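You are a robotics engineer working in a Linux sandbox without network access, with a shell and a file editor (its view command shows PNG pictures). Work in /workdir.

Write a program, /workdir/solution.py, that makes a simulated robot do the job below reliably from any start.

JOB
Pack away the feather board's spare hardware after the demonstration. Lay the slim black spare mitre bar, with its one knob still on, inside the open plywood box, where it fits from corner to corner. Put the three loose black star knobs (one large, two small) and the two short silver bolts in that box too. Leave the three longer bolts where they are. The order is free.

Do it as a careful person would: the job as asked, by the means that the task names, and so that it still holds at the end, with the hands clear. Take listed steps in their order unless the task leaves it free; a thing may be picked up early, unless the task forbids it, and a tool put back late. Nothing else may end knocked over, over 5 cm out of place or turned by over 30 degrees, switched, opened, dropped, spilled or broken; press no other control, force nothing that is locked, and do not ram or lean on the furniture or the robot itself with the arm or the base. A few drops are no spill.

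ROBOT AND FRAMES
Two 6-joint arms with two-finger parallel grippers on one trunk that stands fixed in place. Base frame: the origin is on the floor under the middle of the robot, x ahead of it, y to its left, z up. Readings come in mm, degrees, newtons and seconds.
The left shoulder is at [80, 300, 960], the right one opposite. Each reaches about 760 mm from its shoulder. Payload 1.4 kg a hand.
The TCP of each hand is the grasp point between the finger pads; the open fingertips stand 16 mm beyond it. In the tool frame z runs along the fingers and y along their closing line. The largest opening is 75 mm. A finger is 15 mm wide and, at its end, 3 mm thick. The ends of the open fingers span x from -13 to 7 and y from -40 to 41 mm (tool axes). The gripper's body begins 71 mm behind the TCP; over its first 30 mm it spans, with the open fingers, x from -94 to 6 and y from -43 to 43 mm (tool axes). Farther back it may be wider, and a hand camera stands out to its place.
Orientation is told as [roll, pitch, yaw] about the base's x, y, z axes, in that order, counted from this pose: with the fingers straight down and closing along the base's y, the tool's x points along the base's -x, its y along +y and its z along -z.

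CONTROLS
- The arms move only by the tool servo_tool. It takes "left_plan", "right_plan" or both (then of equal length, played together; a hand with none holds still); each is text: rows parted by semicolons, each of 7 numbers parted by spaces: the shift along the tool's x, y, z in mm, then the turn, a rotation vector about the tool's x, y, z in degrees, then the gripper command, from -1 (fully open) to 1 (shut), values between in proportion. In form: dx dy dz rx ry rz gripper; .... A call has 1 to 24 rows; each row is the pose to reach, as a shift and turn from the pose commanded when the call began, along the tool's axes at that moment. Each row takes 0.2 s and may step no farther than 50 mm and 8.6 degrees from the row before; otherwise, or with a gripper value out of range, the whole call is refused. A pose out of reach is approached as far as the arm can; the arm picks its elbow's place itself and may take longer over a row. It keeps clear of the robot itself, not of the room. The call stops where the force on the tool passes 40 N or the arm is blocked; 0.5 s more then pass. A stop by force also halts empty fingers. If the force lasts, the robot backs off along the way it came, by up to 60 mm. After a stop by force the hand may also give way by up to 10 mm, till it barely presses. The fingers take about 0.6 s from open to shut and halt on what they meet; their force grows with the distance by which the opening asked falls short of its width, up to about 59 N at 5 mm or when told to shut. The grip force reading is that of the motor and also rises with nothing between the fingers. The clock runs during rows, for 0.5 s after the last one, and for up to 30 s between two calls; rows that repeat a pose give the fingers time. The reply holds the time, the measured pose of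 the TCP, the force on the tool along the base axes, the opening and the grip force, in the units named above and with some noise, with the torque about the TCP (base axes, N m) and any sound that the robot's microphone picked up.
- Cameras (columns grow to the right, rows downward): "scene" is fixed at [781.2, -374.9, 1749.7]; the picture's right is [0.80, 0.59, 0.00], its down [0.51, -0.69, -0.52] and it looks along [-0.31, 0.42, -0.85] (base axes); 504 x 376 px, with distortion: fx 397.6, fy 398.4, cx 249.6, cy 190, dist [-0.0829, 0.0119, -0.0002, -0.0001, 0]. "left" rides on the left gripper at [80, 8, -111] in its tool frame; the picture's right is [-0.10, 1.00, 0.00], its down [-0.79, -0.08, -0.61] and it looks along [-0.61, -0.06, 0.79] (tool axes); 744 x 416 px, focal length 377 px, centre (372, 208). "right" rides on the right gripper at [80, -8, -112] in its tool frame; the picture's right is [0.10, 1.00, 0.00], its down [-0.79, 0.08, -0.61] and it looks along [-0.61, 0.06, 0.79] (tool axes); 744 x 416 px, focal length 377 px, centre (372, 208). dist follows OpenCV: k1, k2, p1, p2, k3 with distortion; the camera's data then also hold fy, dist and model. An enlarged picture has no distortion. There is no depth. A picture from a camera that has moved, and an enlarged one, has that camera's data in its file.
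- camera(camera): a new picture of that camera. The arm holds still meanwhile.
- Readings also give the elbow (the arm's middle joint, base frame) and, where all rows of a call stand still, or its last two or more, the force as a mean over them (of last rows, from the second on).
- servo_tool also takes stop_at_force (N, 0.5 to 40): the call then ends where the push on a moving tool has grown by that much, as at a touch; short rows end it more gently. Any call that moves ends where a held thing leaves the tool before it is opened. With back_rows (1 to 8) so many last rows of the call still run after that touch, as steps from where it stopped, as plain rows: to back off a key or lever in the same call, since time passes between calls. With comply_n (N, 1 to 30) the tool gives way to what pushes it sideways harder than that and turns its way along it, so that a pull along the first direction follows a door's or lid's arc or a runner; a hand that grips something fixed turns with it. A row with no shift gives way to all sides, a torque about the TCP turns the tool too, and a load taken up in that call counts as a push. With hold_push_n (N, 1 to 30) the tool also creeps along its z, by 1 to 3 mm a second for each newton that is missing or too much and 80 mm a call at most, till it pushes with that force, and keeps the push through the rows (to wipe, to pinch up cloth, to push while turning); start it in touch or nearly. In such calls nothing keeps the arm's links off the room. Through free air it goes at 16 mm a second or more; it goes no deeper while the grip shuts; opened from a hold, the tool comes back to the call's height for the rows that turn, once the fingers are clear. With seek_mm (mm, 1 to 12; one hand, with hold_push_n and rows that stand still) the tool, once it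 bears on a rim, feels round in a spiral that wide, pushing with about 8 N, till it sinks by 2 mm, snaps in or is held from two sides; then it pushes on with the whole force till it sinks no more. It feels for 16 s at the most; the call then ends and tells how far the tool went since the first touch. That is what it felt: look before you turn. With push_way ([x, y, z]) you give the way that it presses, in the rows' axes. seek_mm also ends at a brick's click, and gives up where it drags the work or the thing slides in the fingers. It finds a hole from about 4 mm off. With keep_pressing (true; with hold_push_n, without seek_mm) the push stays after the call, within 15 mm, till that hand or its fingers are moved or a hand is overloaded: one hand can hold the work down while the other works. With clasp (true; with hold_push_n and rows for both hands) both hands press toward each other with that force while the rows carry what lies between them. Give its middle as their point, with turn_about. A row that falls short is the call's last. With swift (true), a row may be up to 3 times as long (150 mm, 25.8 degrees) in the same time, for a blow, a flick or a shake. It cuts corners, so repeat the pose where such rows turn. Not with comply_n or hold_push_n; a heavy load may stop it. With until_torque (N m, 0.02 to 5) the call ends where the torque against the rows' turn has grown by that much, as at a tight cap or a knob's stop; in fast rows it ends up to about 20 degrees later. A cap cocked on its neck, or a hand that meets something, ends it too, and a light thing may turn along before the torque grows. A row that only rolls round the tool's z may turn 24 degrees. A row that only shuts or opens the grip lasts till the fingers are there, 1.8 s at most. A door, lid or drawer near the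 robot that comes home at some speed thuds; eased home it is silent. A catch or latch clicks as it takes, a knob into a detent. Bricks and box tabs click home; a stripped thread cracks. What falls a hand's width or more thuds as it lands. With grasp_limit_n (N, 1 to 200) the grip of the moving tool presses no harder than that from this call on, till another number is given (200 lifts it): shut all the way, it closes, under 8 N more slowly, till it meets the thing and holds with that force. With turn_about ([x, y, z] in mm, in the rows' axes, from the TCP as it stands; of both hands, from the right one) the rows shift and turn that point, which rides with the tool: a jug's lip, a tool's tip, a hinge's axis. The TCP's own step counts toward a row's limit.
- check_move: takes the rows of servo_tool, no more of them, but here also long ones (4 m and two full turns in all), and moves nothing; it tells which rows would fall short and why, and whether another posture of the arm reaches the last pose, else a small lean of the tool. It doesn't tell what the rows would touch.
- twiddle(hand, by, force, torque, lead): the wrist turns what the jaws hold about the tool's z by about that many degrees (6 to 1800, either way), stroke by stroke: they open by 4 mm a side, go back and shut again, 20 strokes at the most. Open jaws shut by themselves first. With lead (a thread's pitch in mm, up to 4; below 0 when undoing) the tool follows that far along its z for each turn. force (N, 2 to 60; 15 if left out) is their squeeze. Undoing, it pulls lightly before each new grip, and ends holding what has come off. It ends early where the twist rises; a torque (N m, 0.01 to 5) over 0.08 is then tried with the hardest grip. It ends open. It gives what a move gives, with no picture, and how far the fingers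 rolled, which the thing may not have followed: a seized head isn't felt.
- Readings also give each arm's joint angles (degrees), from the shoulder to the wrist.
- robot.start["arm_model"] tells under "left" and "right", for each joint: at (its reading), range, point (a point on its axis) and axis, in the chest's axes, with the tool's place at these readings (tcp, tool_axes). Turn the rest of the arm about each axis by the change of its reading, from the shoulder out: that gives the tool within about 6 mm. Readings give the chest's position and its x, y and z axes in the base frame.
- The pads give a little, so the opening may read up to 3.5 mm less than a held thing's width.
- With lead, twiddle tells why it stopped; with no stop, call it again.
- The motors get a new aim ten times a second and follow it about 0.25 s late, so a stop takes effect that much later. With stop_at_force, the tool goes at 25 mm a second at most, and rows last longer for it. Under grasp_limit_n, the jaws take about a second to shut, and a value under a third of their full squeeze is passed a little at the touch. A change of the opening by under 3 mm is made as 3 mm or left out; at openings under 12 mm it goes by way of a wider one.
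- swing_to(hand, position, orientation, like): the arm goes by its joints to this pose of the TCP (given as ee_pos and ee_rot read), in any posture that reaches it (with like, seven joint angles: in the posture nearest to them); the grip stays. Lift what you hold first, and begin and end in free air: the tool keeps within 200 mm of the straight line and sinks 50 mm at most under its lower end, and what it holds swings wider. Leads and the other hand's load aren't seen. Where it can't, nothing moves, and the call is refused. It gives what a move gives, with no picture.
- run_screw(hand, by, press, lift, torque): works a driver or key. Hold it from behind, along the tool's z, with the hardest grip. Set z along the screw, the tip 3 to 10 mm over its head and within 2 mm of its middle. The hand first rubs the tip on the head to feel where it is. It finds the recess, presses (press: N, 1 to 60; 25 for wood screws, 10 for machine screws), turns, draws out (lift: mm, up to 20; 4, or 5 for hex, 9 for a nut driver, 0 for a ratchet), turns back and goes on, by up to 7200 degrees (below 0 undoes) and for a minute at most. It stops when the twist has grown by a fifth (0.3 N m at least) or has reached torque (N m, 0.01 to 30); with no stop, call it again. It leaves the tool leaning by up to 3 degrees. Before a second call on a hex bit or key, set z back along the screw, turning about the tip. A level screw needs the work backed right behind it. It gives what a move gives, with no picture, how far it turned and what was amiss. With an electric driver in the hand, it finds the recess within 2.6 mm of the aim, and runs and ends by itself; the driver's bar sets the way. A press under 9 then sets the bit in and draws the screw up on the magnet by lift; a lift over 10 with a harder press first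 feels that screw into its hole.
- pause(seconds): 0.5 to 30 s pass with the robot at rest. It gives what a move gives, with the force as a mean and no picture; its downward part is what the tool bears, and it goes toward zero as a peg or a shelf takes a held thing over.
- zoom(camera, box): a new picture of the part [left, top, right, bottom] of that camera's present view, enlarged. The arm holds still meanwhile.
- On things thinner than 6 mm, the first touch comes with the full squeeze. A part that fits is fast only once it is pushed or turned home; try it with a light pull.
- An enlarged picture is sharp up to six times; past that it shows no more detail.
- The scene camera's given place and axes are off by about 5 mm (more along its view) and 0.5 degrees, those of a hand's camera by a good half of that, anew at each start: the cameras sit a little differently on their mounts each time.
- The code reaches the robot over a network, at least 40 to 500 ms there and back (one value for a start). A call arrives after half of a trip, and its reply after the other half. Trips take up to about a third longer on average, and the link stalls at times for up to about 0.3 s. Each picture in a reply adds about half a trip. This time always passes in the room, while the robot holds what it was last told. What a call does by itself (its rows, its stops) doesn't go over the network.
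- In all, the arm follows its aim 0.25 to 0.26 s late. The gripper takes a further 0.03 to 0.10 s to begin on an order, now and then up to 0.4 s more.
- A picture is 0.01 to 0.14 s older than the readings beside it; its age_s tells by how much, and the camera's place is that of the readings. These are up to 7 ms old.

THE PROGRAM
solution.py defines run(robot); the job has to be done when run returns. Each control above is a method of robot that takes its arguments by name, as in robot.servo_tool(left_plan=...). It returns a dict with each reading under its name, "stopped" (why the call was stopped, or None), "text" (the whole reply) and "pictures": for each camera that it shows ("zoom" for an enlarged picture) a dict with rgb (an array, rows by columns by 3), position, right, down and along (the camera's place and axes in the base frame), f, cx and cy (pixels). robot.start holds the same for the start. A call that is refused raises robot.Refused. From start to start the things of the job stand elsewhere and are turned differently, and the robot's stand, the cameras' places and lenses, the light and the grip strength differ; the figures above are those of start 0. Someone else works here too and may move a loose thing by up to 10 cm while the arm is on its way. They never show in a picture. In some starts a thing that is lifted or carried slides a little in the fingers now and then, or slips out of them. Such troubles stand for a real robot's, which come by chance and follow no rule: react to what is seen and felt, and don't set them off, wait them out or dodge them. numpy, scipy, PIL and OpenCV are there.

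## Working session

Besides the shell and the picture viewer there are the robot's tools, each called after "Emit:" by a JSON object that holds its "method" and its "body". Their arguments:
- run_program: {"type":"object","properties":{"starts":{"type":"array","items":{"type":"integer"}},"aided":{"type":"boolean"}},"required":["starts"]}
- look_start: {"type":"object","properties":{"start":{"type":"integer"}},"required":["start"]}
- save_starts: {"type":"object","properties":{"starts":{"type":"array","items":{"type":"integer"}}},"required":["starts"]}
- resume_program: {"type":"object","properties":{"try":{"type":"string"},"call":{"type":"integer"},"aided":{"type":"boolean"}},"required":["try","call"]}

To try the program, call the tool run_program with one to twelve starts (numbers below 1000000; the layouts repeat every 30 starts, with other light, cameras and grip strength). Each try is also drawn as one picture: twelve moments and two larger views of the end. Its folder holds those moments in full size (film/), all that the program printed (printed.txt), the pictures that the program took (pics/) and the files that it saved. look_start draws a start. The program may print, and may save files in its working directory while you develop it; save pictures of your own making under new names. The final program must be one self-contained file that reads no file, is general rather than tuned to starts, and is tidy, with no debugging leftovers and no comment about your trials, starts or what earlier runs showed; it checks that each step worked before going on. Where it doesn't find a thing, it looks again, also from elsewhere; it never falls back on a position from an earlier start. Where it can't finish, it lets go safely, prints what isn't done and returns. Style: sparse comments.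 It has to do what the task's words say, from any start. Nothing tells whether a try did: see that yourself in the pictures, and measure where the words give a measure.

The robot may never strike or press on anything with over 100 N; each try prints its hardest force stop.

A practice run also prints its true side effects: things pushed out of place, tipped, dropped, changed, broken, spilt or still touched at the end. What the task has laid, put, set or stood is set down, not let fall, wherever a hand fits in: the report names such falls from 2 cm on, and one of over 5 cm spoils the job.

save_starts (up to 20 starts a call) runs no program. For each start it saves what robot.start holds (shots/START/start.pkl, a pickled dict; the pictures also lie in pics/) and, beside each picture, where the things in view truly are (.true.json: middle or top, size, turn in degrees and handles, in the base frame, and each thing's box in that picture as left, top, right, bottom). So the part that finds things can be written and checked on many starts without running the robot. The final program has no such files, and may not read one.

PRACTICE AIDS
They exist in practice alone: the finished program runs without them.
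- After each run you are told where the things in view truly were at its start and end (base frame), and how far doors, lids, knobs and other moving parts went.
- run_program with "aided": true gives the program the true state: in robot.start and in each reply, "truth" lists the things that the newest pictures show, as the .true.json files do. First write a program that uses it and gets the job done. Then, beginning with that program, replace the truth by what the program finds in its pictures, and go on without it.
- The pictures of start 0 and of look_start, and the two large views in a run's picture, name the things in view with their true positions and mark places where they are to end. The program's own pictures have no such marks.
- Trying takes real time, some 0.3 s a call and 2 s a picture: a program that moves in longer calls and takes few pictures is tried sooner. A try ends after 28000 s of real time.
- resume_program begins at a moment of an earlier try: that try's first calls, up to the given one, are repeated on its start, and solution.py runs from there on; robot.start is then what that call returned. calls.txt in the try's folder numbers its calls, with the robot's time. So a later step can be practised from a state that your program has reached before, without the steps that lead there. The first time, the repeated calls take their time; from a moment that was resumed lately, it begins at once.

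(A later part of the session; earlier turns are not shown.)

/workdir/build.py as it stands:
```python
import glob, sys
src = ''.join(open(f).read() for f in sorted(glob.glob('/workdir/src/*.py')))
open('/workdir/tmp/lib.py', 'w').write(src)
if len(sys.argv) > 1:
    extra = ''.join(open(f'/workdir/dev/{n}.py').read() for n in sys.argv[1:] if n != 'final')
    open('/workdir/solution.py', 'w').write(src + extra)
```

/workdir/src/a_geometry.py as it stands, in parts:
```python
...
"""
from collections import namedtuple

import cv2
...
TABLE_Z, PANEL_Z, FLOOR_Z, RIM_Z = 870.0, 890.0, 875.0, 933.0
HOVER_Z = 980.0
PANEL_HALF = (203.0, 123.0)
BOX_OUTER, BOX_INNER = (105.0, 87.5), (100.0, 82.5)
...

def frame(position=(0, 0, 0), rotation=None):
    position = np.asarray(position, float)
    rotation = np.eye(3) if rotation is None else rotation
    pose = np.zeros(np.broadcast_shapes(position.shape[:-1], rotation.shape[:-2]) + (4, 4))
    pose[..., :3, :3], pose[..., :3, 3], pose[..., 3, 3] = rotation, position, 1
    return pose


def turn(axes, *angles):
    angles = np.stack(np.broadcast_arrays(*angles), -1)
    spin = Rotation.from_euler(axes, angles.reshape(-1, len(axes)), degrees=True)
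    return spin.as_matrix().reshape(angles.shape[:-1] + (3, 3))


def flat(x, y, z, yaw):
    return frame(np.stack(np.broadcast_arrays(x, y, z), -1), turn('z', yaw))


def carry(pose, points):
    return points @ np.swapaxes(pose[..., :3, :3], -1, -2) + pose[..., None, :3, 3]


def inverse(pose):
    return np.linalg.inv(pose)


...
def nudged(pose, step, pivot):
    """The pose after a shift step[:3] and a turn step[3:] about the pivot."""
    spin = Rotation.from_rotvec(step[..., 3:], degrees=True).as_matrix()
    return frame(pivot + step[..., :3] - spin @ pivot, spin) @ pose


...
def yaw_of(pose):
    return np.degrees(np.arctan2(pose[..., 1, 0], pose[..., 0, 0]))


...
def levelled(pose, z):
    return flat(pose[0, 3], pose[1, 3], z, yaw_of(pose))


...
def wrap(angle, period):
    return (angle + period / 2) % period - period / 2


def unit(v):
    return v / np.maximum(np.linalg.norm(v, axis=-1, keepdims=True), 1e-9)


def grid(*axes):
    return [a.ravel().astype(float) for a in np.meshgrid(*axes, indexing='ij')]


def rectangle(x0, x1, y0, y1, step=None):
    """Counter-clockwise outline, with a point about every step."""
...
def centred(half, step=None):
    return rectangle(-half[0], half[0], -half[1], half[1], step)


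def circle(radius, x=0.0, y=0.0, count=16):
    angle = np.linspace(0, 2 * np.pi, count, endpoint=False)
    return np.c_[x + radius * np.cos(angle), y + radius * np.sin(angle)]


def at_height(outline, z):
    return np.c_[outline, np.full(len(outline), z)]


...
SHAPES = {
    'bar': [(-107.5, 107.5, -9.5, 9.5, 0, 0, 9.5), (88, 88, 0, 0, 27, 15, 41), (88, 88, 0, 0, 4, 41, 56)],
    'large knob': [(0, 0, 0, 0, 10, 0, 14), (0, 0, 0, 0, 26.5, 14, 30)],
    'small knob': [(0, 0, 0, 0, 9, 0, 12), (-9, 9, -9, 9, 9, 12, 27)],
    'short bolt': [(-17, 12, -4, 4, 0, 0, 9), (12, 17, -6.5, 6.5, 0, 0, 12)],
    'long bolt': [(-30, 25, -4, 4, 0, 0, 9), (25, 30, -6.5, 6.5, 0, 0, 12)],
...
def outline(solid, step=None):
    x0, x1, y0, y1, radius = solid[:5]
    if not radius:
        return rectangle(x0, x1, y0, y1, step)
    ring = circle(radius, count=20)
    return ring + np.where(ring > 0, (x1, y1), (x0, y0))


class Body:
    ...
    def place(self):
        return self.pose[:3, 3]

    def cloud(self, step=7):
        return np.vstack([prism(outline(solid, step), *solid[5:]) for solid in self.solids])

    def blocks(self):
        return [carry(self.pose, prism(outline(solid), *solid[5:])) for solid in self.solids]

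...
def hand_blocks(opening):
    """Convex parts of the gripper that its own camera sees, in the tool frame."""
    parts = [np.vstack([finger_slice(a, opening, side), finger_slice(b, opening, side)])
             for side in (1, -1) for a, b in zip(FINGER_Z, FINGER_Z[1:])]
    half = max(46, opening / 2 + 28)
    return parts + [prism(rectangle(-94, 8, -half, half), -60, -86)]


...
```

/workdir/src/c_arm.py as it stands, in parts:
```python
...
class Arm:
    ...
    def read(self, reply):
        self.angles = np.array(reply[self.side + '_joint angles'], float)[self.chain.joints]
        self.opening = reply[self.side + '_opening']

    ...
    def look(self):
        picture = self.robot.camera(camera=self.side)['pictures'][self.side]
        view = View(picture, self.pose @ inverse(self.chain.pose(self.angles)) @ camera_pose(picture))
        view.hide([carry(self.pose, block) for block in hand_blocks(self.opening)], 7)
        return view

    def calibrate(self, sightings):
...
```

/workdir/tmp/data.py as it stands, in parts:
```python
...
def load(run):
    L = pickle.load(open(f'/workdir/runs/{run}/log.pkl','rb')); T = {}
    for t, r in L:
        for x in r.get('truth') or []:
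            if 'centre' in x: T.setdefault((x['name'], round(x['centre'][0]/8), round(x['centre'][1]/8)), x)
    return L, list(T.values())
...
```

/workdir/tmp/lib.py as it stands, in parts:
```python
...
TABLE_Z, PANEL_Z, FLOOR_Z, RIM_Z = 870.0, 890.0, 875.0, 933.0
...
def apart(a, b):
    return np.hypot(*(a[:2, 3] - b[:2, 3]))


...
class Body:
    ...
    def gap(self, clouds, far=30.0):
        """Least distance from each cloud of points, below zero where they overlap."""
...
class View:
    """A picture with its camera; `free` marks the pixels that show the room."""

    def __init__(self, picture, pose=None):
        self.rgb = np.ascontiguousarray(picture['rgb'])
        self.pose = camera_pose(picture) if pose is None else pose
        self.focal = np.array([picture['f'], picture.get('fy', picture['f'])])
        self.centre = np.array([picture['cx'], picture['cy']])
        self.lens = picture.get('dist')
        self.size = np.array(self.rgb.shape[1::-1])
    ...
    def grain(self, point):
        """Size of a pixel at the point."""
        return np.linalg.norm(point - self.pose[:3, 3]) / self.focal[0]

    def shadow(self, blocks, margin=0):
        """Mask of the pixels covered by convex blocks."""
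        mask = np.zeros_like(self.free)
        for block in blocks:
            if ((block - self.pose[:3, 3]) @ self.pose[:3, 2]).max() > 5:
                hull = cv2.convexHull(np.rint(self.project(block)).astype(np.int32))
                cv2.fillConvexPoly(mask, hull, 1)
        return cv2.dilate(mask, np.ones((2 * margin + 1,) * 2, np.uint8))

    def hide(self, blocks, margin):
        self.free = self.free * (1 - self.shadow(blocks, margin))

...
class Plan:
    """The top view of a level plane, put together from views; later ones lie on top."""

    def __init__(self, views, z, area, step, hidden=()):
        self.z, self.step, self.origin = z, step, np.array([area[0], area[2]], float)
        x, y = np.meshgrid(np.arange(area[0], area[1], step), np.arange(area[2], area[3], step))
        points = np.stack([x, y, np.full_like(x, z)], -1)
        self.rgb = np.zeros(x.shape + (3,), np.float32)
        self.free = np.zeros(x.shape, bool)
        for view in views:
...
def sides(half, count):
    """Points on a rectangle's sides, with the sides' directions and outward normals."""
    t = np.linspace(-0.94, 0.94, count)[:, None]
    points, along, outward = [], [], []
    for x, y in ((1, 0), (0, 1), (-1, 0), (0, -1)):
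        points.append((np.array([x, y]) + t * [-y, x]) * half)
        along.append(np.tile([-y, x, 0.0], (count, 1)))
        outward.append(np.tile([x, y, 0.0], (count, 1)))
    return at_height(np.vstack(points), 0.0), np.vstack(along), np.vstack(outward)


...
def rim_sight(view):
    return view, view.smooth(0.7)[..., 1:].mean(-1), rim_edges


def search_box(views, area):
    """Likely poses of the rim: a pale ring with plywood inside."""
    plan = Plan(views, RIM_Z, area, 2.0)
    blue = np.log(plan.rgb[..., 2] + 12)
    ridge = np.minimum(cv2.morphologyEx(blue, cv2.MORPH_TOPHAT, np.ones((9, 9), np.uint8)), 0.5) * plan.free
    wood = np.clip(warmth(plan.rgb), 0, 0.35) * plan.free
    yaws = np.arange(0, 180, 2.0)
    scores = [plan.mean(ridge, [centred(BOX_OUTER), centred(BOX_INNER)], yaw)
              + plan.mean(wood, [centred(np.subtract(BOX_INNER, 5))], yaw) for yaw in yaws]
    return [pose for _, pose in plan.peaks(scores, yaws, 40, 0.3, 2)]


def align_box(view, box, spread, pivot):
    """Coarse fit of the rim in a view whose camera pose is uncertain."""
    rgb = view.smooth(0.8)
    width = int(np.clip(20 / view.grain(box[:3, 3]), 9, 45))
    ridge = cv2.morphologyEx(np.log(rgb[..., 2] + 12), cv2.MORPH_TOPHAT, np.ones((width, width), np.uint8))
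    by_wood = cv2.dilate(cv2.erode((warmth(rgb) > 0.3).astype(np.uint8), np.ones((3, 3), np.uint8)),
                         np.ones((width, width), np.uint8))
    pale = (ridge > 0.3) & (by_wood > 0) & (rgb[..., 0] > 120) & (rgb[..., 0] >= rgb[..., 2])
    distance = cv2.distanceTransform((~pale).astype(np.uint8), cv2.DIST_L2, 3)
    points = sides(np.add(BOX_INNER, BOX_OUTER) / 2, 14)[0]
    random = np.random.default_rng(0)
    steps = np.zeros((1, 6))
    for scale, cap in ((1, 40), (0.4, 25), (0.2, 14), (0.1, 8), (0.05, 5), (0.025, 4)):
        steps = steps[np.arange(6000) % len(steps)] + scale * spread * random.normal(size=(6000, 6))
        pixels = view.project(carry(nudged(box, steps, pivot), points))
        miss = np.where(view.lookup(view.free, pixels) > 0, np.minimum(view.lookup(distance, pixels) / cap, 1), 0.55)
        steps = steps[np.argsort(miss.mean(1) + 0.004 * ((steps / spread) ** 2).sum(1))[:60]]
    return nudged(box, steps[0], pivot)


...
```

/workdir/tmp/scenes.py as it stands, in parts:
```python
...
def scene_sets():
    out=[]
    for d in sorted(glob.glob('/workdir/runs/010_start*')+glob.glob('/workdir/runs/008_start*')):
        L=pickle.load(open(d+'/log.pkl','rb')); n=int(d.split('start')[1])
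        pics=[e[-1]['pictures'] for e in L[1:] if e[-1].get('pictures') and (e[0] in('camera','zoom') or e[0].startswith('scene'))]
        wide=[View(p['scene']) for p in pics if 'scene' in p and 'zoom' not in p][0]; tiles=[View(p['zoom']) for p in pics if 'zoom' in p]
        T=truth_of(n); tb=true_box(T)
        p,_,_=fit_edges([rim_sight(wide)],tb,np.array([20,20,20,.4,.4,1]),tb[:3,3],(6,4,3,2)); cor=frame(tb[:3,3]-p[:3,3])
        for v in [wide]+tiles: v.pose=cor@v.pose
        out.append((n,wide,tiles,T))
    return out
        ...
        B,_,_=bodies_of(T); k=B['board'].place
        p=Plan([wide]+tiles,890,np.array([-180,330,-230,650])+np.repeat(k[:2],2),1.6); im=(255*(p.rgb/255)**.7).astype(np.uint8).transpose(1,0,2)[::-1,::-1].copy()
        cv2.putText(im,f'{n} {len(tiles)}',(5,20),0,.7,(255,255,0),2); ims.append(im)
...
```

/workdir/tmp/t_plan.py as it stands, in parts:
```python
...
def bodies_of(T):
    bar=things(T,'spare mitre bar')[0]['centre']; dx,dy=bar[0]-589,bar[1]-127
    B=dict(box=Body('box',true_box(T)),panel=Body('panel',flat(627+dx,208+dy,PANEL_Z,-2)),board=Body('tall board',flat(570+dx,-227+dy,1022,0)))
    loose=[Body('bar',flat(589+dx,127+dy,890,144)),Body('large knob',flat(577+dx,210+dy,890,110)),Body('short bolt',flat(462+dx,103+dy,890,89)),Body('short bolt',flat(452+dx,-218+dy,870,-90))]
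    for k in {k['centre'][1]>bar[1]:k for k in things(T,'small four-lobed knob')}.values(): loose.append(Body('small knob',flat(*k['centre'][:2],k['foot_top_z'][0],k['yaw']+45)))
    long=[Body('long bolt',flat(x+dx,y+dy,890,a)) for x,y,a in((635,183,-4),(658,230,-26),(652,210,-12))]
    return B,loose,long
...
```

View /workdir/tmp/a.png

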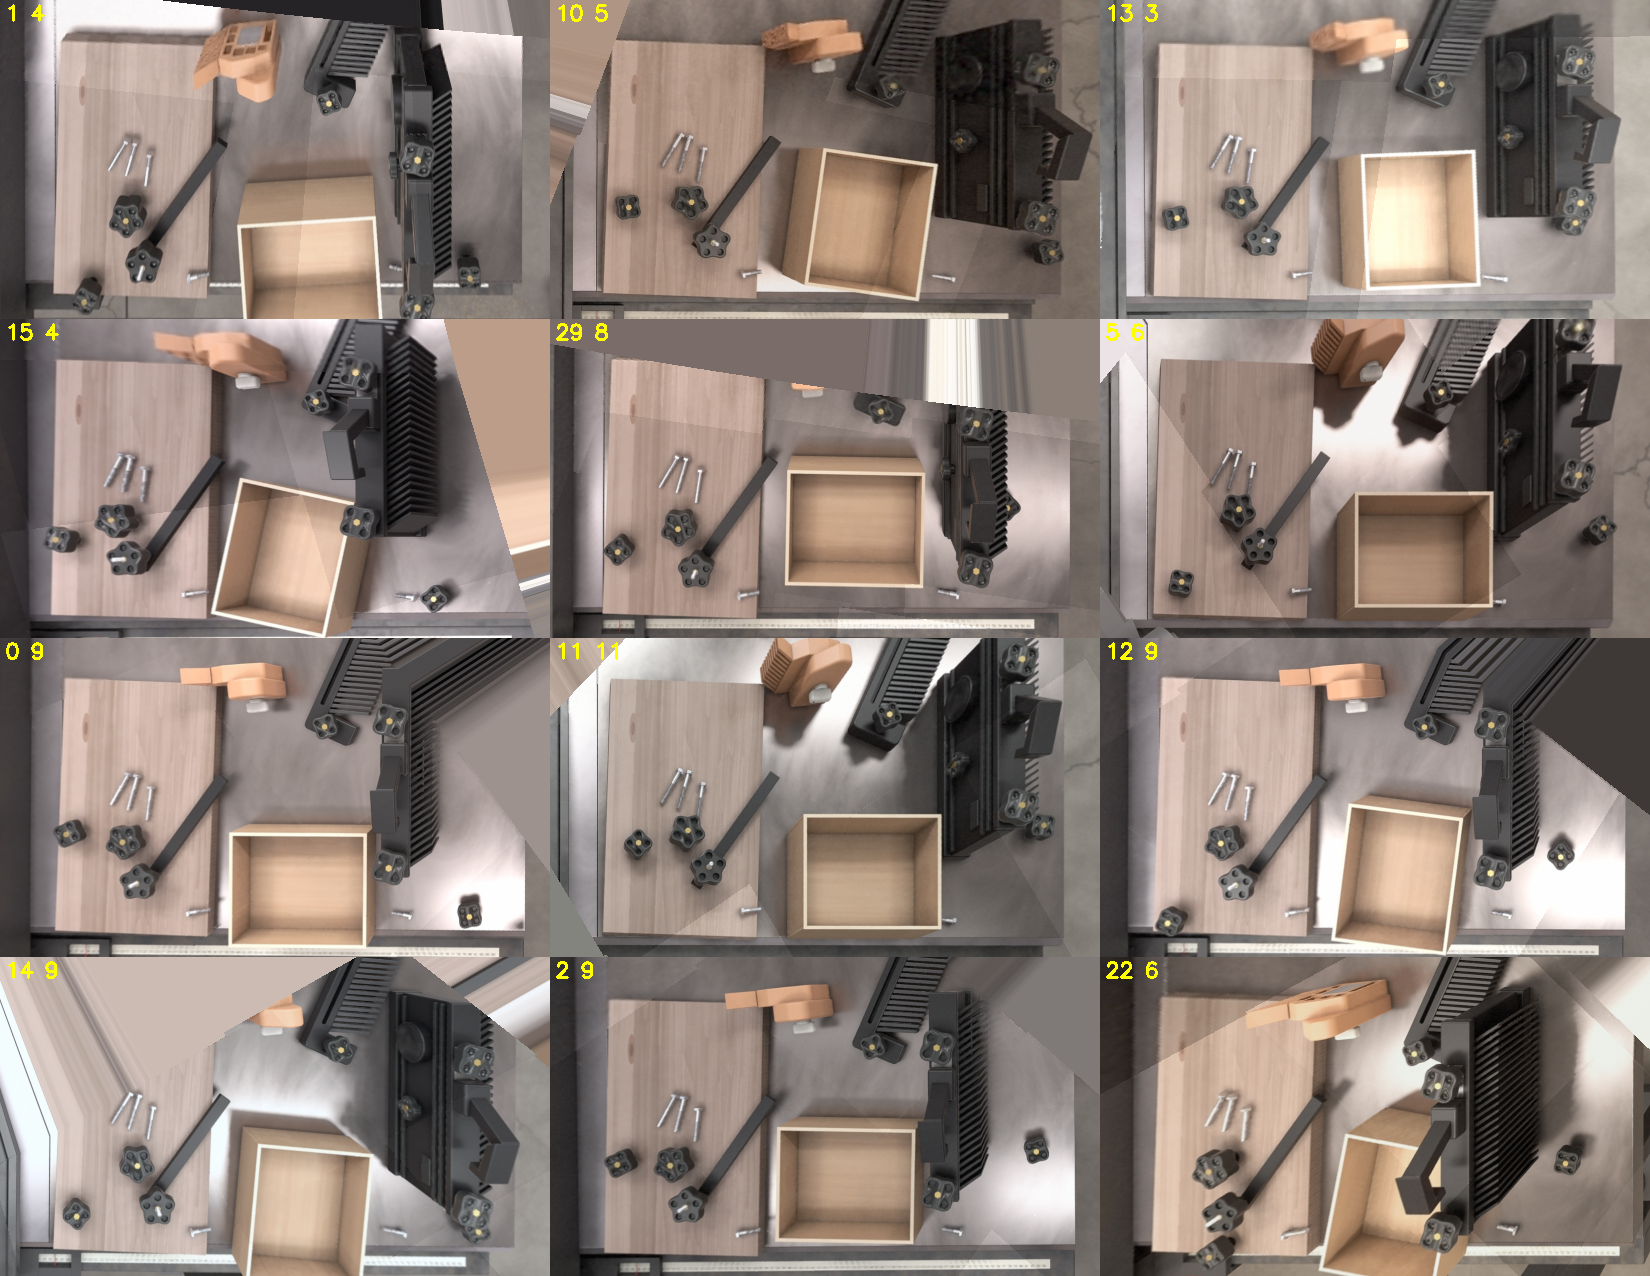

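```bash
cd /workdir; cat > src/b_view.py <<'E'
# ---------------------------------------------------------------- pictures

def camera_pose(picture):
    axes = np.array([picture['right'], picture['down'], picture['along']], float).T
    return frame(picture['position'], Rotation.from_matrix(axes).as_matrix())


def square(size):
    return np.ones((size, size), np.uint8)


def warmth(rgb):
    return (rgb[..., 0] - rgb[..., 2]) / (rgb[..., 0] + 25)


def lightness(rgb):
    return np.log(rgb.mean(-1) + 12)


class View:
    """A picture with its camera; `free` marks the pixels that show the room."""

    def __init__(self, picture, correction=np.eye(4)):
        self.rgb = np.array(picture['rgb'], np.float32)
        self.pose = correction @ camera_pose(picture)
        self.focal = np.array([picture['f'], picture.get('fy', picture['f'])])
        self.centre = np.array([picture['cx'], picture['cy']])
        self.lens = picture.get('dist')
        self.size = np.array(self.rgb.shape[1::-1])
        self.free = np.ones(self.rgb.shape[:2], np.uint8)

    def project(self, points):
        local = (points - self.pose[:3, 3]) @ self.pose[:3, :3]
        xy = np.clip(local[..., :2] / np.maximum(local[..., 2:], 5), -20, 20)
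        if self.lens is not None:
            r2 = np.minimum((xy ** 2).sum(-1, keepdims=True), 1.5)
            xy = xy * (1 + r2 * (self.lens[0] + r2 * (self.lens[1] + r2 * self.lens[4])))
        return xy * self.focal + self.centre - 0.5

    def lookup(self, image, pixels):
        column, row = np.moveaxis(np.rint(pixels).astype(int), -1, 0)
        inside = (column >= 0) & (row >= 0) & (column < self.size[0]) & (row < self.size[1])
        return image[row * inside, column * inside] * inside

    def sees(self, points):
        return self.lookup(self.free, self.project(points)) > 0

    def grain(self, point):
        """Size of a pixel at the point."""
        return np.linalg.norm(point - self.pose[:3, 3]) / self.focal[0]

    def shadow(self, blocks):
        """Mask of the pixels covered by convex blocks."""
        mask = np.zeros_like(self.free)
        for block in blocks:
            if ((block - self.pose[:3, 3]) @ self.pose[:3, 2]).max() > 5:
                hull = cv2.convexHull(np.rint(16 * self.project(block)).astype(np.int32))
                cv2.fillConvexPoly(mask, hull, 1, shift=4)
        return mask

    def without(self, blocks, margin=2):
        view = copy.copy(self)
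        view.free = self.free * (1 - cv2.dilate(self.shadow(blocks), square(2 * margin + 1)))
        return view

    def smooth(self, sigma):
        return cv2.GaussianBlur(self.rgb, (0, 0), sigma)


class Plan:
    """The top view of a level plane, put together from views; later ones lie on top."""

    def __init__(self, views, z, area, step):
        self.z, self.step = z, step
        x, y = np.meshgrid(np.arange(area[0], area[1], step), np.arange(area[2], area[3], step))
        self.points = np.stack([x, y, np.full_like(x, z)], -1)
        self.rgb = np.zeros(x.shape + (3,), np.float32)
        self.free, self.covered = np.zeros((2,) + x.shape, bool)
        for view in views:
            pixels = view.project(self.points).astype(np.float32)
            blur = 0.4 * step / view.grain(self.points[len(x) // 2, x.shape[1] // 2])
            part = cv2.remap(view.smooth(max(blur, 0.3)), pixels, None, cv2.INTER_LINEAR,
                             borderMode=cv2.BORDER_REPLICATE)
            free, covered = view.lookup(view.free, pixels) > 0, view.lookup(np.ones_like(view.free), pixels) > 0
            use = free | covered & ~self.free | ~self.covered
            self.rgb[use] = part[use]
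            self.free |= free
            self.covered |= covered

    def blurred(self, image, sigma):
        return cv2.GaussianBlur(image, (0, 0), sigma / self.step)

    def stencil(self, outlines, yaw=0.0):
        """Averaging kernel for what lies within an odd number of the outlines."""
        half = int(max(np.linalg.norm(o, axis=1).max() for o in outlines) / self.step) + 2
        kernel = np.zeros((8 * half + 4,) * 2, np.float32)
        cv2.fillPoly(kernel, [np.rint(4 * (o @ turn('z', yaw)[:2, :2].T / self.step + half) + 1.5).astype(np.int32)
                              for o in outlines], 1)
        kernel = cv2.resize(kernel, (2 * half + 1,) * 2, interpolation=cv2.INTER_AREA)
        return kernel / kernel.sum()

    def mean(self, image, outlines, yaw=0.0):
        return cv2.filter2D(image.astype(np.float32), -1, self.stencil(outlines, yaw), borderType=cv2.BORDER_CONSTANT)

    def seen_mean(self, image, outlines, yaw=0.0):
        """The mean over the visible part, and that part's share."""
        share = self.mean(self.free, outlines, yaw)
        return self.mean(image * self.free, outlines, yaw) / np.maximum(share, 0.02), share

    def sample(self, image, points):
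        column, row = np.moveaxis((points[..., :2] - self.points[0, 0, :2]) / self.step, -1, 0)
        return map_coordinates(image.astype(np.float32), [row, column], order=1)

    def peaks(self, score, yaws, spacing, least, count=8):
        """The best places as (value, pose), where score(yaw) is a map."""
        best, angles, found = np.full(self.free.shape, -np.inf), np.zeros(self.free.shape), []
        for yaw in yaws:
            values = score(yaw)
            angles[values > best] = yaw
            best = np.maximum(best, values)
        while len(found) < count and best.max() > least:
            at = np.unravel_index(best.argmax(), best.shape)
            found.append((float(best[at]), flat(*self.points[at], angles[at])))
            best[np.linalg.norm(self.points - self.points[at], axis=-1) < spacing] = -np.inf
        return found


def sides(half, count):
    """Points on a rectangle's sides, with the sides' directions and outward normals."""
    t = np.linspace(-0.94, 0.94, count)[:, None]
    points, along, outward = [], [], []
    for x, y in ((1, 0), (0, 1), (-1, 0), (0, -1)):
        points.append((np.array([x, y]) + t * [-y, x]) * half)
        along.append(np.tile([-y, x, 0.0], (count, 1)))
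        outward.append(np.tile([x, y, 0.0], (count, 1)))
    return at_height(np.vstack(points), 0.0), np.vstack(along), np.vstack(outward)


def rectangle_edges(*rectangles):
    """Edges of rectangles (half sizes, 1 if brighter outside or else -1)."""
    parts = [(*sides(half, 36), sign) for half, sign in rectangles]
    points, along, bright = (np.vstack(part) for part in zip(*[(p, a, sign * o) for p, a, o, sign in parts]))

    def edges(view, pose):
        pixels, ahead, aside = (view.project(carry(pose, points + step)) for step in (0, along, bright))
        normals = unit((ahead - pixels)[:, ::-1] * [1, -1])
        return points, normals * np.sign(((aside - pixels) * normals).sum(1))[:, None]

    return edges


def silhouette_edges(solids):
    """Edges of a dark body's outline."""
    points = Body('', np.eye(4), solids).cloud(2)

    def edges(view, pose):
        mask = cv2.GaussianBlur(view.shadow(Body('', pose, solids).blocks()).astype(np.float32), (0, 0), 1.5)
        pixels = view.project(carry(pose, points))
        cover, down, right = (map_coordinates(image, pixels.T[::-1], order=1) for image in (mask, *np.gradient(mask)))
        rim = (cover > 0.2) & (cover < 0.72)
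        return points[rim], -unit(np.c_[right, down][rim])

    return edges


def find_edges(view, image, pixels, normals, reach):
    """Search along the normals for the nearest strong step up in the image."""
    offsets = np.arange(-reach - 1, reach + 1.01, 0.25)
    line = pixels[:, None] + offsets[:, None] * normals[:, None]
    profile = map_coordinates(image, [line[..., 1], line[..., 0]], order=1, mode='nearest')
    step, offsets = profile[:, 8:] - profile[:, :-8], offsets[4:-4]
    best = (step * np.exp(-0.5 * (offsets / reach) ** 2)).argmax(1)
    seen = view.lookup(view.free, line).all(1)
    return pixels + offsets[best, None] * normals, seen, seen & (step[np.arange(len(best)), best] > 9)


Fit = namedtuple('Fit', 'pose share count')


def fit_edges(sights, edges, pose, spread, pivot, reaches):
    """Fit a pose to edges in sights, which are pairs of a view and a grey image.

    The spread of the shift and of the turn about the pivot is given along the pose's own axes.
    Returns the pose with the share and number of the visible edge points that agree.
    """
    step, pivot, spread = np.zeros(6), carry(inverse(pose), pivot[None])[0], np.array(spread, float)

    def moved(step):
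        return pose @ nudged(np.eye(4), step, pivot)

    def misfit(step):
        return np.concatenate([((view.project(carry(moved(step), points)) - found) * normals).sum(1)
                               for view, points, found, normals in matches])

    def cost(step):
        error = misfit(step) / max(0.7, reach / 5)
        return np.r_[np.sign(error) * np.sqrt(np.log1p(error ** 2)), 1.5 * step / spread]

    for reach in reaches:
        matches, visible = [], 0
        for view, image in sights:
            points, normals = edges(view, moved(step))
            found, seen, good = find_edges(view, image, view.project(carry(moved(step), points)), normals, reach)
            matches.append((view, points[good], found[good], normals[good]))
            visible += seen.sum()
        step = least_squares(cost, step, x_scale=spread, max_nfev=15).x
    agree = int((np.abs(misfit(step)) < 1.4).sum())
    return Fit(moved(step), agree / max(visible, 1), agree)


E
cat > src/bb_find.py <<'E'
# ---------------------------------------------------------------- finding things

RIM_EDGES = rectangle_edges((BOX_INNER, 1), (BOX_OUTER, -1))
LOBES = [(88 + x, 88 + x, y, y, 9, 25, 41) for x, y in circle(17.5, count=5)]
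BAR_SOLIDS = SHAPES['bar'][::2] + [(88, 88, 0, 0, 20, 25, 41), (88, 88, 0, 0, 10, 9, 25)] + LOBES


def around(place, reach):
    return place[0] - reach, place[0] + reach, place[1] - reach, place[1] + reach


def search_box(views, area):
    """Likely poses of the rim: a pale ring with plywood inside."""
    plan = Plan(views, RIM_Z, area, 2.0)
    ridge = np.minimum(cv2.morphologyEx(np.log(plan.rgb[..., 2] + 12), cv2.MORPH_TOPHAT, square(9)), 0.5) * plan.free
    wood = np.clip(warmth(plan.rgb), 0, 0.35) * plan.free

    def score(yaw):
        return (plan.mean(ridge, [centred(BOX_OUTER), centred(BOX_INNER)], yaw)
                + plan.mean(wood, [centred(np.subtract(BOX_INNER, 5))], yaw))

    return [pose for _, pose in plan.peaks(score, np.arange(0, 180, 2.0), 40, 0.15, 2)]


def align_box(view, box, spread, pivot):
    """Coarse fit of the rim in a view whose camera pose is uncertain."""
    rgb = view.smooth(0.8)
    width = int(np.clip(20 / view.grain(box[:3, 3]), 9, 45))
    ridge = cv2.morphologyEx(np.log(rgb[..., 2] + 12), cv2.MORPH_TOPHAT, square(width))
    by_wood = cv2.dilate(cv2.erode((warmth(rgb) > 0.3).astype(np.uint8), square(3)), square(width))
    pale = (ridge > 0.3) & (by_wood > 0) & (rgb[..., 0] > 120) & (rgb[..., 0] >= rgb[..., 2])
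    distance = cv2.distanceTransform((~pale).astype(np.uint8), cv2.DIST_L2, 3)
    points = sides(np.add(BOX_INNER, BOX_OUTER) / 2, 14)[0]
    random, steps = np.random.default_rng(0), np.zeros((1, 6))
    for scale, cap in ((1, 40), (0.4, 25), (0.2, 14), (0.1, 8), (0.05, 5), (0.025, 4)):
        steps = steps[np.arange(6000) % len(steps)] + scale * np.array(spread) * random.normal(size=(6000, 6))
        pixels = view.project(carry(nudged(box, steps, pivot), points))
        miss = np.where(view.lookup(view.free, pixels) > 0, np.minimum(view.lookup(distance, pixels) / cap, 1), 0.55)
        steps = steps[np.argsort(miss.mean(1) + 0.004 * ((steps / spread) ** 2).sum(1))[:60]]
    return nudged(box, steps[0], pivot)


def fit_box(view, box, spread, pivot):
    return fit_edges([(view, view.smooth(0.7)[..., 1:].mean(-1))], RIM_EDGES, box, spread, pivot, (6, 4, 3))


def find_panel(view, area):
    plan = Plan([view], PANEL_Z, area, 4.0)
    red = np.clip(plan.rgb[..., 0] - plan.rgb[..., 2], 0, 40)

    def score(yaw):
        inside, share = plan.seen_mean(red, [centred(PANEL_HALF)], yaw)
        outside = plan.seen_mean(red, [centred(PANEL_HALF), centred(np.add(PANEL_HALF, 24))], yaw)[0]
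        return (inside - outside) * np.minimum(share / 0.4, 1)

    for _, pose in plan.peaks(score, np.arange(-90, 90, 2.0), 50, 5, 1):
        rgb = view.smooth(0.9)
        fit = fit_edges([(view, rgb[..., 0] - rgb[..., 2])], rectangle_edges((PANEL_HALF, -1)), pose,
                        (15, 15, 0.1, 0.01, 0.01, 3), pose[:3, 3], (5, 3))
        return Body('panel', levelled(fit.pose, PANEL_Z))


def brass_map(plan):
    """How much each place looks like a knob's brass insert in its black head."""
    light = lightness(plan.rgb)
    centre = plan.mean(light, [circle(4.2)])
    ring = plan.stencil([circle(13), circle(8)])
    brightest = cv2.dilate(plan.blurred(light, 1.6), (ring > ring.max() / 2).astype(np.uint8))
    contrast = np.minimum(centre - plan.mean(light, [circle(12), circle(6.5)]), centre - brightest + 0.45)
    colour = plan.blurred(plan.rgb, 1.5)
    golden = (warmth(colour) > 0.15) & (colour[..., 1] > 0.68 * colour[..., 0]) | (colour[..., 1] > 0.9 * plan.rgb.max())
    return contrast * golden * plan.free


def find_board(views, area):
    """The tall feather board: a black body with two knobs on top."""
    wide, plan = views[0], Plan(views, BOARD_Z, area, 1.0)
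    light, brass, rated = lightness(wide.rgb), brass_map(plan), []
    brass_near = cv2.dilate(brass, square(5))
    for _, spot in plan.peaks(lambda _: brass, [0], 20, 0.45, 12):
        for yaw, along in zip(*grid(np.arange(-12, 13, 1.5), (0, -200))):
            board = Body('tall board', flat(*spot[:3, 3], yaw) @ frame((along, 0, 0)))
            inside = wide.shadow(board.blocks())
            if inside.sum() > 1000:
                beside = cv2.dilate(inside, square(9)) - inside
                knobs = plan.sample(brass_near, carry(board.pose, np.array([[0.0, 0, 0], [200, 0, 0]])))
                rated.append((light[beside > 0].mean() - light[inside > 0].mean() - light[inside > 0].std()
                              + 0.2 * knobs.clip(0, 0.8).sum() - 0.004 * abs(yaw), board))
    if rated:
        return max(rated, key=lambda pair: pair[0])[1]


def find_knobs(views, z, area):
    plan = Plan(views, z + 28.5, area, 0.8)
    brass, light, found = brass_map(plan), plan.blurred(lightness(plan.rgb), 1.0), []
    angles = np.linspace(0, 2 * np.pi, 60, endpoint=False)
    for value, pose in plan.peaks(lambda _: brass, [0], 30, 0.55):
        holes = []
        for count, radius in ((4, 13.3), (5, 17)):
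            ring = sum(plan.sample(light, pose[:2, 3] + circle(radius + out, count=60)) for out in (-1.5, 0, 1.5))
            holes.append(-(ring * np.exp(1j * count * angles)).mean())
        large = abs(holes[1]) > abs(holes[0])
        yaw = np.degrees(np.angle(holes[1])) / 5 if large else np.degrees(np.angle(holes[0])) / 4 + 45
        found.append((value, Body('large knob' if large else 'small knob', flat(*pose[:2, 3], z, yaw))))
        found[-1][1].holes = np.abs(holes)
    return found


def fit_bar(views, pose, spread, pivot):
    sights = [(view, 60 * lightness(view.smooth(0.8))) for view in views]
    reaches = np.clip(np.array([9, 5, 2.5, 1.5]) / views[0].grain(pose[:3, 3]), 3, 24)
    return fit_edges(sights, silhouette_edges(BAR_SOLIDS), pose, spread, pivot, reaches)


def find_bars(views, z, area):
    plan = Plan(views, z + 8, area, 2.0)
    light = lightness(plan.rgb)

    def score(yaw):
        bar, share = plan.seen_mean(light, [rectangle(-100, 100, -7, 7)], yaw)
        beside = [plan.seen_mean(light, [rectangle(-60, 60, y, y + 6)], yaw)[0] for y in (-23, 17)]
        return np.minimum(np.minimum(*beside) - bar, 1.5) * np.minimum(share / 0.5, 1)

    found = []
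    for _, line in plan.peaks(score, np.arange(0, 180, 2.0), 60, 0.25, 2):
        poses = [levelled(line, z) @ flat(along, 0, 0, yaw) for along, yaw in zip(*grid(np.arange(-60, 61, 5), (0, 180)))]
        view = max(views, key=lambda view: view.sees(carry(line, at_height(rectangle(-110, 110, -9, 9, 9), 0))).sum())
        pose = max(poses, key=lambda pose: darkness(view, Body('bar', pose, BAR_SOLIDS)))
        fit = fit_bar([view], pose, (10, 5, 0.1, 0.01, 0.01, 3), pose[:3, 3])
        if fit.count > 60 and fit.share > 0.5:
            found.append((fit.share, Body('bar', levelled(fit.pose, z))))
    return found


def darkness(view, body):
    """How much darker the picture is within the body's outline than around it."""
    inside = view.shadow(body.blocks())
    beside = cv2.dilate(inside, square(2 * int(5 / view.grain(body.place)) + 3)) - inside
    inner, outer = (lightness(view.rgb[mask * view.free > 0]) for mask in (inside, beside))
    return outer.mean() - inner.mean() if min(len(inner), len(outer)) > 20 else 0.0


def find_bolts(views, z, area):
    """Short bolts: a T-shaped patch that stands out from quiet surroundings at both ends."""
    plan = Plan(views, z + 4.5, area, 0.8)
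    rgb = plan.blurred(plan.rgb, 0.5)
    ground = cv2.medianBlur(np.clip(rgb * 255 / rgb.max(), 0, 255).astype(np.uint8), 33) * (rgb.max() / 255)
    change = np.log((rgb + 15) / (ground + 15))
    odd = np.minimum(np.abs(change.mean(-1)) + 1.5 * np.abs(change[..., 0] - change[..., 2]), 0.35) / 0.35
    silver = (warmth(rgb) < 0.22) & (rgb.mean(-1) > 0.22 * rgb.max())
    body, ground = odd * silver * plan.free, np.where(plan.free, odd, 0.6)

    def score(yaw):
        parts = [plan.mean(body, [rectangle(*part)], yaw) for part in ((-16, -2, -3, 3), (-2, 12, -3, 3), (12, 17, -6, 6))]
        ends = [plan.mean(ground, [rectangle(*part)], yaw) for part in ((-29, -20.5, -4, 4), (20.5, 29, -4, 4))]
        beside = [plan.mean(ground, [rectangle(-17, 9, y, y + 5)], yaw) for y in (-11, 6)]
        return (np.mean(parts, 0) + np.min(parts, 0)) / 2 - 0.7 * np.maximum(*ends) - 0.3 * np.mean(beside, 0)

    return [(value, Body('short bolt', levelled(pose, z))) for value, pose in plan.peaks(score, np.arange(0, 360, 10.0), 20, 0.1)]


E
python3 - <<'E'
p='/workdir/src/a_geometry.py'; s=open(p).read()
s=s.replace("from collections import namedtuple\n","import copy\nfrom collections import namedtuple\n")
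s=s.replace("HOVER_Z = 980.0","BOARD_Z, HOVER_Z = 1022.0, 980.0")
s=s.replace("ring = circle(radius, count=20)","ring = circle(radius, count=20 if step is None else max(8, int(6.3 * radius / step)))")
open(p,'w').write(s)
p='/workdir/src/c_arm.py'; s=open(p).read()
s=s.replace('''        view = View(picture, self.pose @ inverse(self.chain.pose(self.angles)) @ camera_pose(picture))
        view.hide([carry(self.pose, block) for block in hand_blocks(self.opening)], 7)
        return view
''','''        view = View(picture, self.pose @ inverse(self.chain.pose(self.angles)))
        return view.without([carry(self.pose, block) for block in hand_blocks(self.opening)], 7)
''')
open(p,'w').write(s)
p='/workdir/tmp/scenes.py'; s=open(p).read()
s=s.replace("fit_edges([rim_sight(wide)],tb,np.array([20,20,20,.4,.4,1]),tb[:3,3],(6,4,3,2))","fit_box(wide,tb,(20,20,20,.4,.4,1),tb[:3,3])")
s=s.replace("        out.append((n,","""        for v in tiles:
            g=np.stack(grid(np.arange(5,500,10),np.arange(5,372,10)),-1); ray=np.c_[(g+.5-v.centre)/v.focal,np.ones(len(g))]
            px=wide.project(carry(v.pose,ray*900)); a=wide.lookup(wide.rgb.mean(-1),px); v.rgb*=np.median(a[a>0])/np.median(v.lookup(v.rgb.mean(-1),g)[a>0])
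        out.append((n,""")
s=s.replace("im=(255*(p.rgb/255)**.7)","im=(255*(p.rgb.clip(0,255)/255)**.7)")
open(p,'w').write(s)
E
python3 build.py; python3 tmp/scenes.py
cat > tmp/t7.py <<'E'
from data import *
from t_plan import bodies_of
import time
S=pickle.load(open('/workdir/tmp/scenes.pkl','rb'))
def err(a,b): return f"{(a.place-b.place)[:2]} {wrap(yaw_of(a.pose)-yaw_of(b.pose),360):.1f}" if a else None
for n,wide,tiles,T in S:
    B,loose,long=bodies_of(T); t0=time.time()
    box=Body('box',B['box'].pose); hull=[np.vstack(box.blocks())]
    board=find_board([wide]+tiles,(450,900,-330,-30)); t1=time.time()
    panel=find_panel(wide.without(hull+board.blocks()),(300,1000,-100,620)); t2=time.time()
    bars=find_bars([wide.without(hull+board.blocks())],PANEL_Z,(380,850,-50,480)); t3=time.time()
    print(n,'board',err(board,B['board']),'panel',err(panel,B['panel']),'bar',[(round(v,2),err(b,loose[0])) for v,b in bars],'%.1f %.1f %.1f'%(t1-t0,t2-t1,t3-t2))
E
python3 tmp/t7.py
```

```text
1 board [1. 0.] 0.0 panel [ 2.2 -0.1] 0.4 bar [(np.float64(0.96), '[0.  0.4] 0.7'), (np.float64(0.96), '[0.1 0.4] 0.7')] 0.4 1.1 2.1
10 board [-1.  2.] 0.0 panel [ 1.3 -0.4] -0.1 bar [(np.float64(0.99), '[1.1 0.3] 0.2'), (np.float64(0.57), '[-175.3 -107.3] 126.1')] 0.6 1.0 1.7
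13 board [1. 3.] 0.0 panel [-2.5  1.8] 0.5 bar [(np.float64(0.97), '[-1.2  1.4] 0.7'), (np.float64(0.68), '[137.4 216.1] -144.5')] 0.2 0.8 1.5
15 board [ 0.1 -6.2] 1.5 panel [-0.6  4.9] 0.2 bar [(np.float64(0.96), '[-0.5  1.8] -0.1')] 0.2 0.8 1.5
29 board [1. 0.] 0.0 panel [ 1.2 -0.1] -0.0 bar [(np.float64(0.96), '[0.5 0.1] 0.6'), (np.float64(0.65), '[ 20.9 -14.5] 0.8')] 0.2 0.9 1.9
5 board [-1.  1.] 0.0 panel [-0.9  0.2] 0.1 bar [] 0.4 1.0 1.9
0 board [-1. -1.] 0.0 panel [ 1.5 -3.6] 0.0 bar [(np.float64(0.57), '[-169.   107.1] -52.5'), (np.float64(0.97), '[ 1.6 -2.5] -0.1')] 0.4 0.9 1.8
11 board [-1.  2.] 0.0 panel [-0.8  0.7] 0.1 bar [(np.float64(1.0), '[-0.4  0.5] 0.5')] 0.4 1.0 1.8
12 board [-1.  0.] -1.5 panel [ 2.4 -0.9] 0.0 bar [(np.float64(0.97), '[ 1.5 -0.6] -0.0')] 0.4 0.9 1.9
14 board [-1.  1.] 0.0 panel [ 3.5 -1. ] -0.2 bar [(np.float64(0.99), '[ 1.7 -0.5] 0.1'), (np.float64(0.59), '[-211.4 -112.7] -59.3')] 0.3 0.9 1.9
2 board [1. 0.] 0.0 panel [-0.7  0.5] 0.9 bar [(np.float64(0.98), '[-0.7 -0.3] 0.6')] 0.4 1.0 1.8
22 board [ 1. -4.] 0.0 panel [1.8 0.4] 0.1 bar [(np.float64(0.96), '[0.5 0.1] -0.7')] 0.6 1.0 1.9
3 board [0. 0.] 0.0 panel [1.4 0. ] 0.5 bar [(np.float64(0.95), '[0.6 0.3] 0.5')] 0.4 1.0 1.9
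4 board [0.1 5.2] -1.5 panel [0.9 0. ] 0.4 bar [(np.float64(0.77), '[-160.1 -144.2] 125.4'), (np.float64(0.99), '[0.5 0.7] 0.6')] 0.4 0.9 1.9
6 board [0. 1.] 0.0 panel [ 0.8 -0.1] -0.1 bar [(np.float64(0.99), '[0.5 0.4] 0.5'), (np.float64(0.51), '[  70.6 -125.8] 120.5')] 0.2 0.9 1.8
7 board [-2.  1.] 0.0 panel [0.9 0. ] -0.1 bar [(np.float64(0.94), '[0.4 0.4] 0.5')] 0.5 1.0 1.8
8 board [ 0. -1.] -1.5 panel [2.5 0.9] 0.3 bar [(np.float64(0.97), '[0.4 0.1] 0.0'), (np.float64(0.62), '[127.9 -59.2] 33.4')] 0.5 1.0 1.8
9 board [2. 1.] 0.0 panel [-1.2  0.5] 0.6 bar [(np.float64(0.95), '[-1.7  0.7] 1.0')] 0.5 1.0 1.8
```

```bash
cd /workdir; python3 - <<'E'
p='/workdir/src/bb_find.py'; s=open(p).read()
s=s.replace("+ 0.2 * knobs.clip(0, 0.8).sum() - 0.004 * abs(yaw), board))","+ 0.2 * knobs.clip(0, 0.8).sum() - 0.012 * abs(yaw) + 0.0001 * along, board))")
s=s.replace("plan.peaks(score, np.arange(0, 180, 2.0), 60, 0.25, 2)","plan.peaks(score, np.arange(0, 180, 2.0), 90, 0.25, 4)").replace("fit.count > 60 and fit.share > 0.5","fit.count > 60 and fit.share > 0.8")
open(p,'w').write(s)
E
python3 build.py
cat > tmp/t8.py <<'E'
from data import *
from t_plan import bodies_of
import time
S=pickle.load(open('/workdir/tmp/scenes.pkl','rb'))
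def near(b,cands):
    c=min(cands,key=lambda c:apart(c.pose,b.pose)); return c if apart(c.pose,b.pose)<12 else None
for n,wide,tiles,T in S:
    B,loose,long=bodies_of(T); t0=time.time()
    box=B['box']; k=B['board'].place; hide=[np.vstack(box.blocks())]+B['board'].blocks()
    area=(k[0]-140,k[0]+160,k[1]-190,k[1]+570)
    bars=find_bars([wide.without(hide)],PANEL_Z,area)
    hide+=loose[0].blocks()
    on=lambda b:(B['panel'].gap(b.place[None,None]*[1,1,0]+[0,0,880.])[0]<5)==(b.place[2]>880)
    V=[v.without(hide) for v in [wide]+tiles]
    knobs=[(v,b) for z in(TABLE_Z,PANEL_Z) for v,b in find_knobs(V,z,area) if on(b)]; t1=time.time()
    s=f'{n} bars {[round(float(v),2) for v,b in bars]} K:'
    for v,b in knobs:
        c=near(b,loose); s+=f" {v:.2f}{b.kind[0]}"+(f"({b.holes[0]:.2f},{b.holes[1]:.2f}){'' if c.kind==b.kind else '!!'}{wrap(yaw_of(b.pose)-yaw_of(c.pose),72 if c.kind[0]=='l' else 90):.0f}" if c else f"FALSE{(b.place-k)[:2]}")
    V=[v.without(sum((b.blocks() for _,b in knobs),[]),3) for v in V]
    bolts=[(v,b) for z in(TABLE_Z,PANEL_Z) for v,b in find_bolts(V,z,area) if on(b)]
    s+=' B:'
    for v,b in sorted(bolts,key=lambda x:-x[0])[:5]:
        c=near(b,loose); s+=f" {v:.2f}"+(f"ok{(b.place-c.place)[:2].round()}{wrap(yaw_of(b.pose)-yaw_of(c.pose),360):.0f}" if c else f"F{(b.place-k)[:2].round()}")
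    print(s,'%.0f %.0f'%(t1-t0,time.time()-t1),flush=True)
E
python3 tmp/t8.py
```

```text
1 bars [0.96] K: 0.81s(0.52,0.09)-0 0.94l(0.11,0.30)1 0.74s(0.53,0.09)-0 B: 0.59ok[ 4. -2.]1 0.51F[ 80. 405.] 0.49F[ 81. 463.] 0.47F[ 55. 412.] 0.42F[ 73. 436.] 3 8
10 bars [0.99] K: 0.79s(0.30,0.14)1 1.17s(0.39,0.16)2 1.16l(0.18,0.35)0 B: 0.54ok[-0. -5.]-20 0.45ok[1. 2.]-169 0.34F[-95. 305.] 0.34F[-95. 316.] 0.31F[ 97. 432.] 3 9
13 bars [0.97] K: 1.16s(0.42,0.17)2 1.08l(0.24,0.35)2 B: 0.67ok[0. 3.]11 0.65F[105. 439.] 0.54F[ 74. 412.] 0.49F[ 77. 466.] 0.40F[ 61. 445.] 3 9
15 bars [0.96] K: 1.20s(0.51,0.27)1 0.63s(0.47,0.05)-2 0.61l(0.28,0.48)-0 B: 0.62F[108. 440.] 0.57F[ 53. 410.] 0.55F[ 79. 464.] 0.51F[ 77. 408.] 0.47ok[3. 0.]-30 3 9
29 bars [0.96] K: 0.71s(0.19,0.14)5 1.12s(0.15,0.09)!!-6 1.09s(0.29,0.20)2 B: 0.65ok[1. 0.]11 0.63ok[-0.  0.]-10 0.54F[102. 440.] 0.41F[138. 559.] 0.36F[ 75. 409.] 3 9
5 bars [1.0] K: 0.92s(0.52,0.15)0 1.24l(0.24,0.70)0 1.15s(0.73,0.18)1 B: 0.50ok[ 1. -1.]11 0.43F[ 77. 408.] 0.41F[113. 436.] 0.34F[145. 116.] 0.33F[142. 140.] 3 9
0 bars [0.97] K: 1.19l(0.14,0.21)!!-8 0.78s(0.29,0.28)!!-7 0.77s(0.37,0.18)0 B: 0.79ok[ 1. -1.]-10 0.63F[109. 435.] 0.51F[ 89. 438.] 0.48F[ 58. 409.] 0.47F[ 81. 459.] 4 8
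11 bars [1.0] K: 0.71s(0.55,0.11)-1 1.17s(0.76,0.21)1 1.05l(0.18,0.70)0 B: 0.68ok[-2. -1.]21 0.63F[102. 440.] 0.52F[ 74. 409.] 0.51F[ 75. 464.] 0.48F[ 81. 445.] 3 9
12 bars [0.97] K: 1.22l(0.20,0.26)!!-10 1.18s(0.38,0.27)-0 1.07s(0.28,0.23)!!-10 B: 0.79ok[2. 0.]-10 0.60F[104. 433.] 0.56F[ 78. 406.] 0.54F[ 83. 460.] 0.51F[ 58. 412.] 3 9
14 bars [0.99] K: 1.08l(0.16,0.19)-1 1.00s(0.37,0.08)0 B: 0.66ok[5. 1.]11 0.63F[107. 440.] 0.60F[43. 85.] 0.58F[ 23. 562.] 0.58ok[3. 3.]-0 3 9
2 bars [0.98] K: 1.35l(0.16,0.23)!!-5 1.06s(0.28,0.11)4 1.00s(0.27,0.16)!!-10 B: 0.66ok[3. 0.]-10 0.58F[105. 436.] 0.58F[ 74. 408.] 0.57F[ 78. 462.] 0.49F[ 85. 443.] 3 9
22 bars [0.96] K: 1.07s(0.55,0.13)0 0.63s(0.54,0.34)-1 0.58l(0.31,0.42)-1 B: 0.66ok[-1.  1.]-20 0.47ok[1. 2.]11 0.43F[120. 272.] 0.40F[105. 439.] 0.33F[ 73. 467.] 3 9
3 bars [0.95] K: 1.34s(0.17,0.16)1 1.18s(0.43,0.27)1 1.18s(0.16,0.11)!!-17 B: 0.67ok[4. 1.]-10 0.52ok[ 2. -2.]11 0.45F[103. 441.] 0.43F[135. 556.] 0.36F[ 58. 558.] 3 9
4 bars [0.99] K: 1.22s(0.28,0.13)3 1.20l(0.13,0.16)-0 1.17s(0.29,0.15)3 B: 0.73ok[3. 3.]-169 0.61ok[ 1. -1.]-0 0.60F[106. 442.] 0.54F[-124.  564.] 0.51F[ 17. 564.] 3 9
6 bars [0.99] K: 0.81s(0.14,0.04)-2 1.04l(0.09,0.09)!!-21 0.97l(0.07,0.14)1 B: 0.72ok[2. 1.]1 0.60ok[1. 1.]-10 0.57F[106. 441.] 0.48F[ 79. 464.] 0.48F[ 74. 408.] 3 9
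7 bars [0.95] K: 0.82s(0.30,0.06)1 1.14s(0.41,0.09)2 0.98l(0.12,0.43)1 B: 0.56ok[1. 3.]-179 0.53F[108. 435.] 0.35F[ 78. 408.] 0.32F[ 97. 452.] 0.31F[-121.   -6.] 3 9
8 bars [0.97] K: 1.15s(0.36,0.17)-0 0.81s(0.33,0.13)2 0.79s(0.32,0.23)!!-6 B: 0.56ok[1. 1.]11 0.51F[106. 438.] 0.45F[ 80. 463.] 0.41F[ 56. 413.] 0.37F[ 86. 444.] 3 9
9 bars [0.95] K: 0.81s(0.26,0.06)-2 0.96l(0.12,0.24)1 0.85s(0.47,0.27)1 B: 0.54F[138. 557.] 0.43ok[ 0. -3.]11 0.41F[102. 436.] 0.40F[118. 558.] 0.22F[121. 296.] 3 9
```

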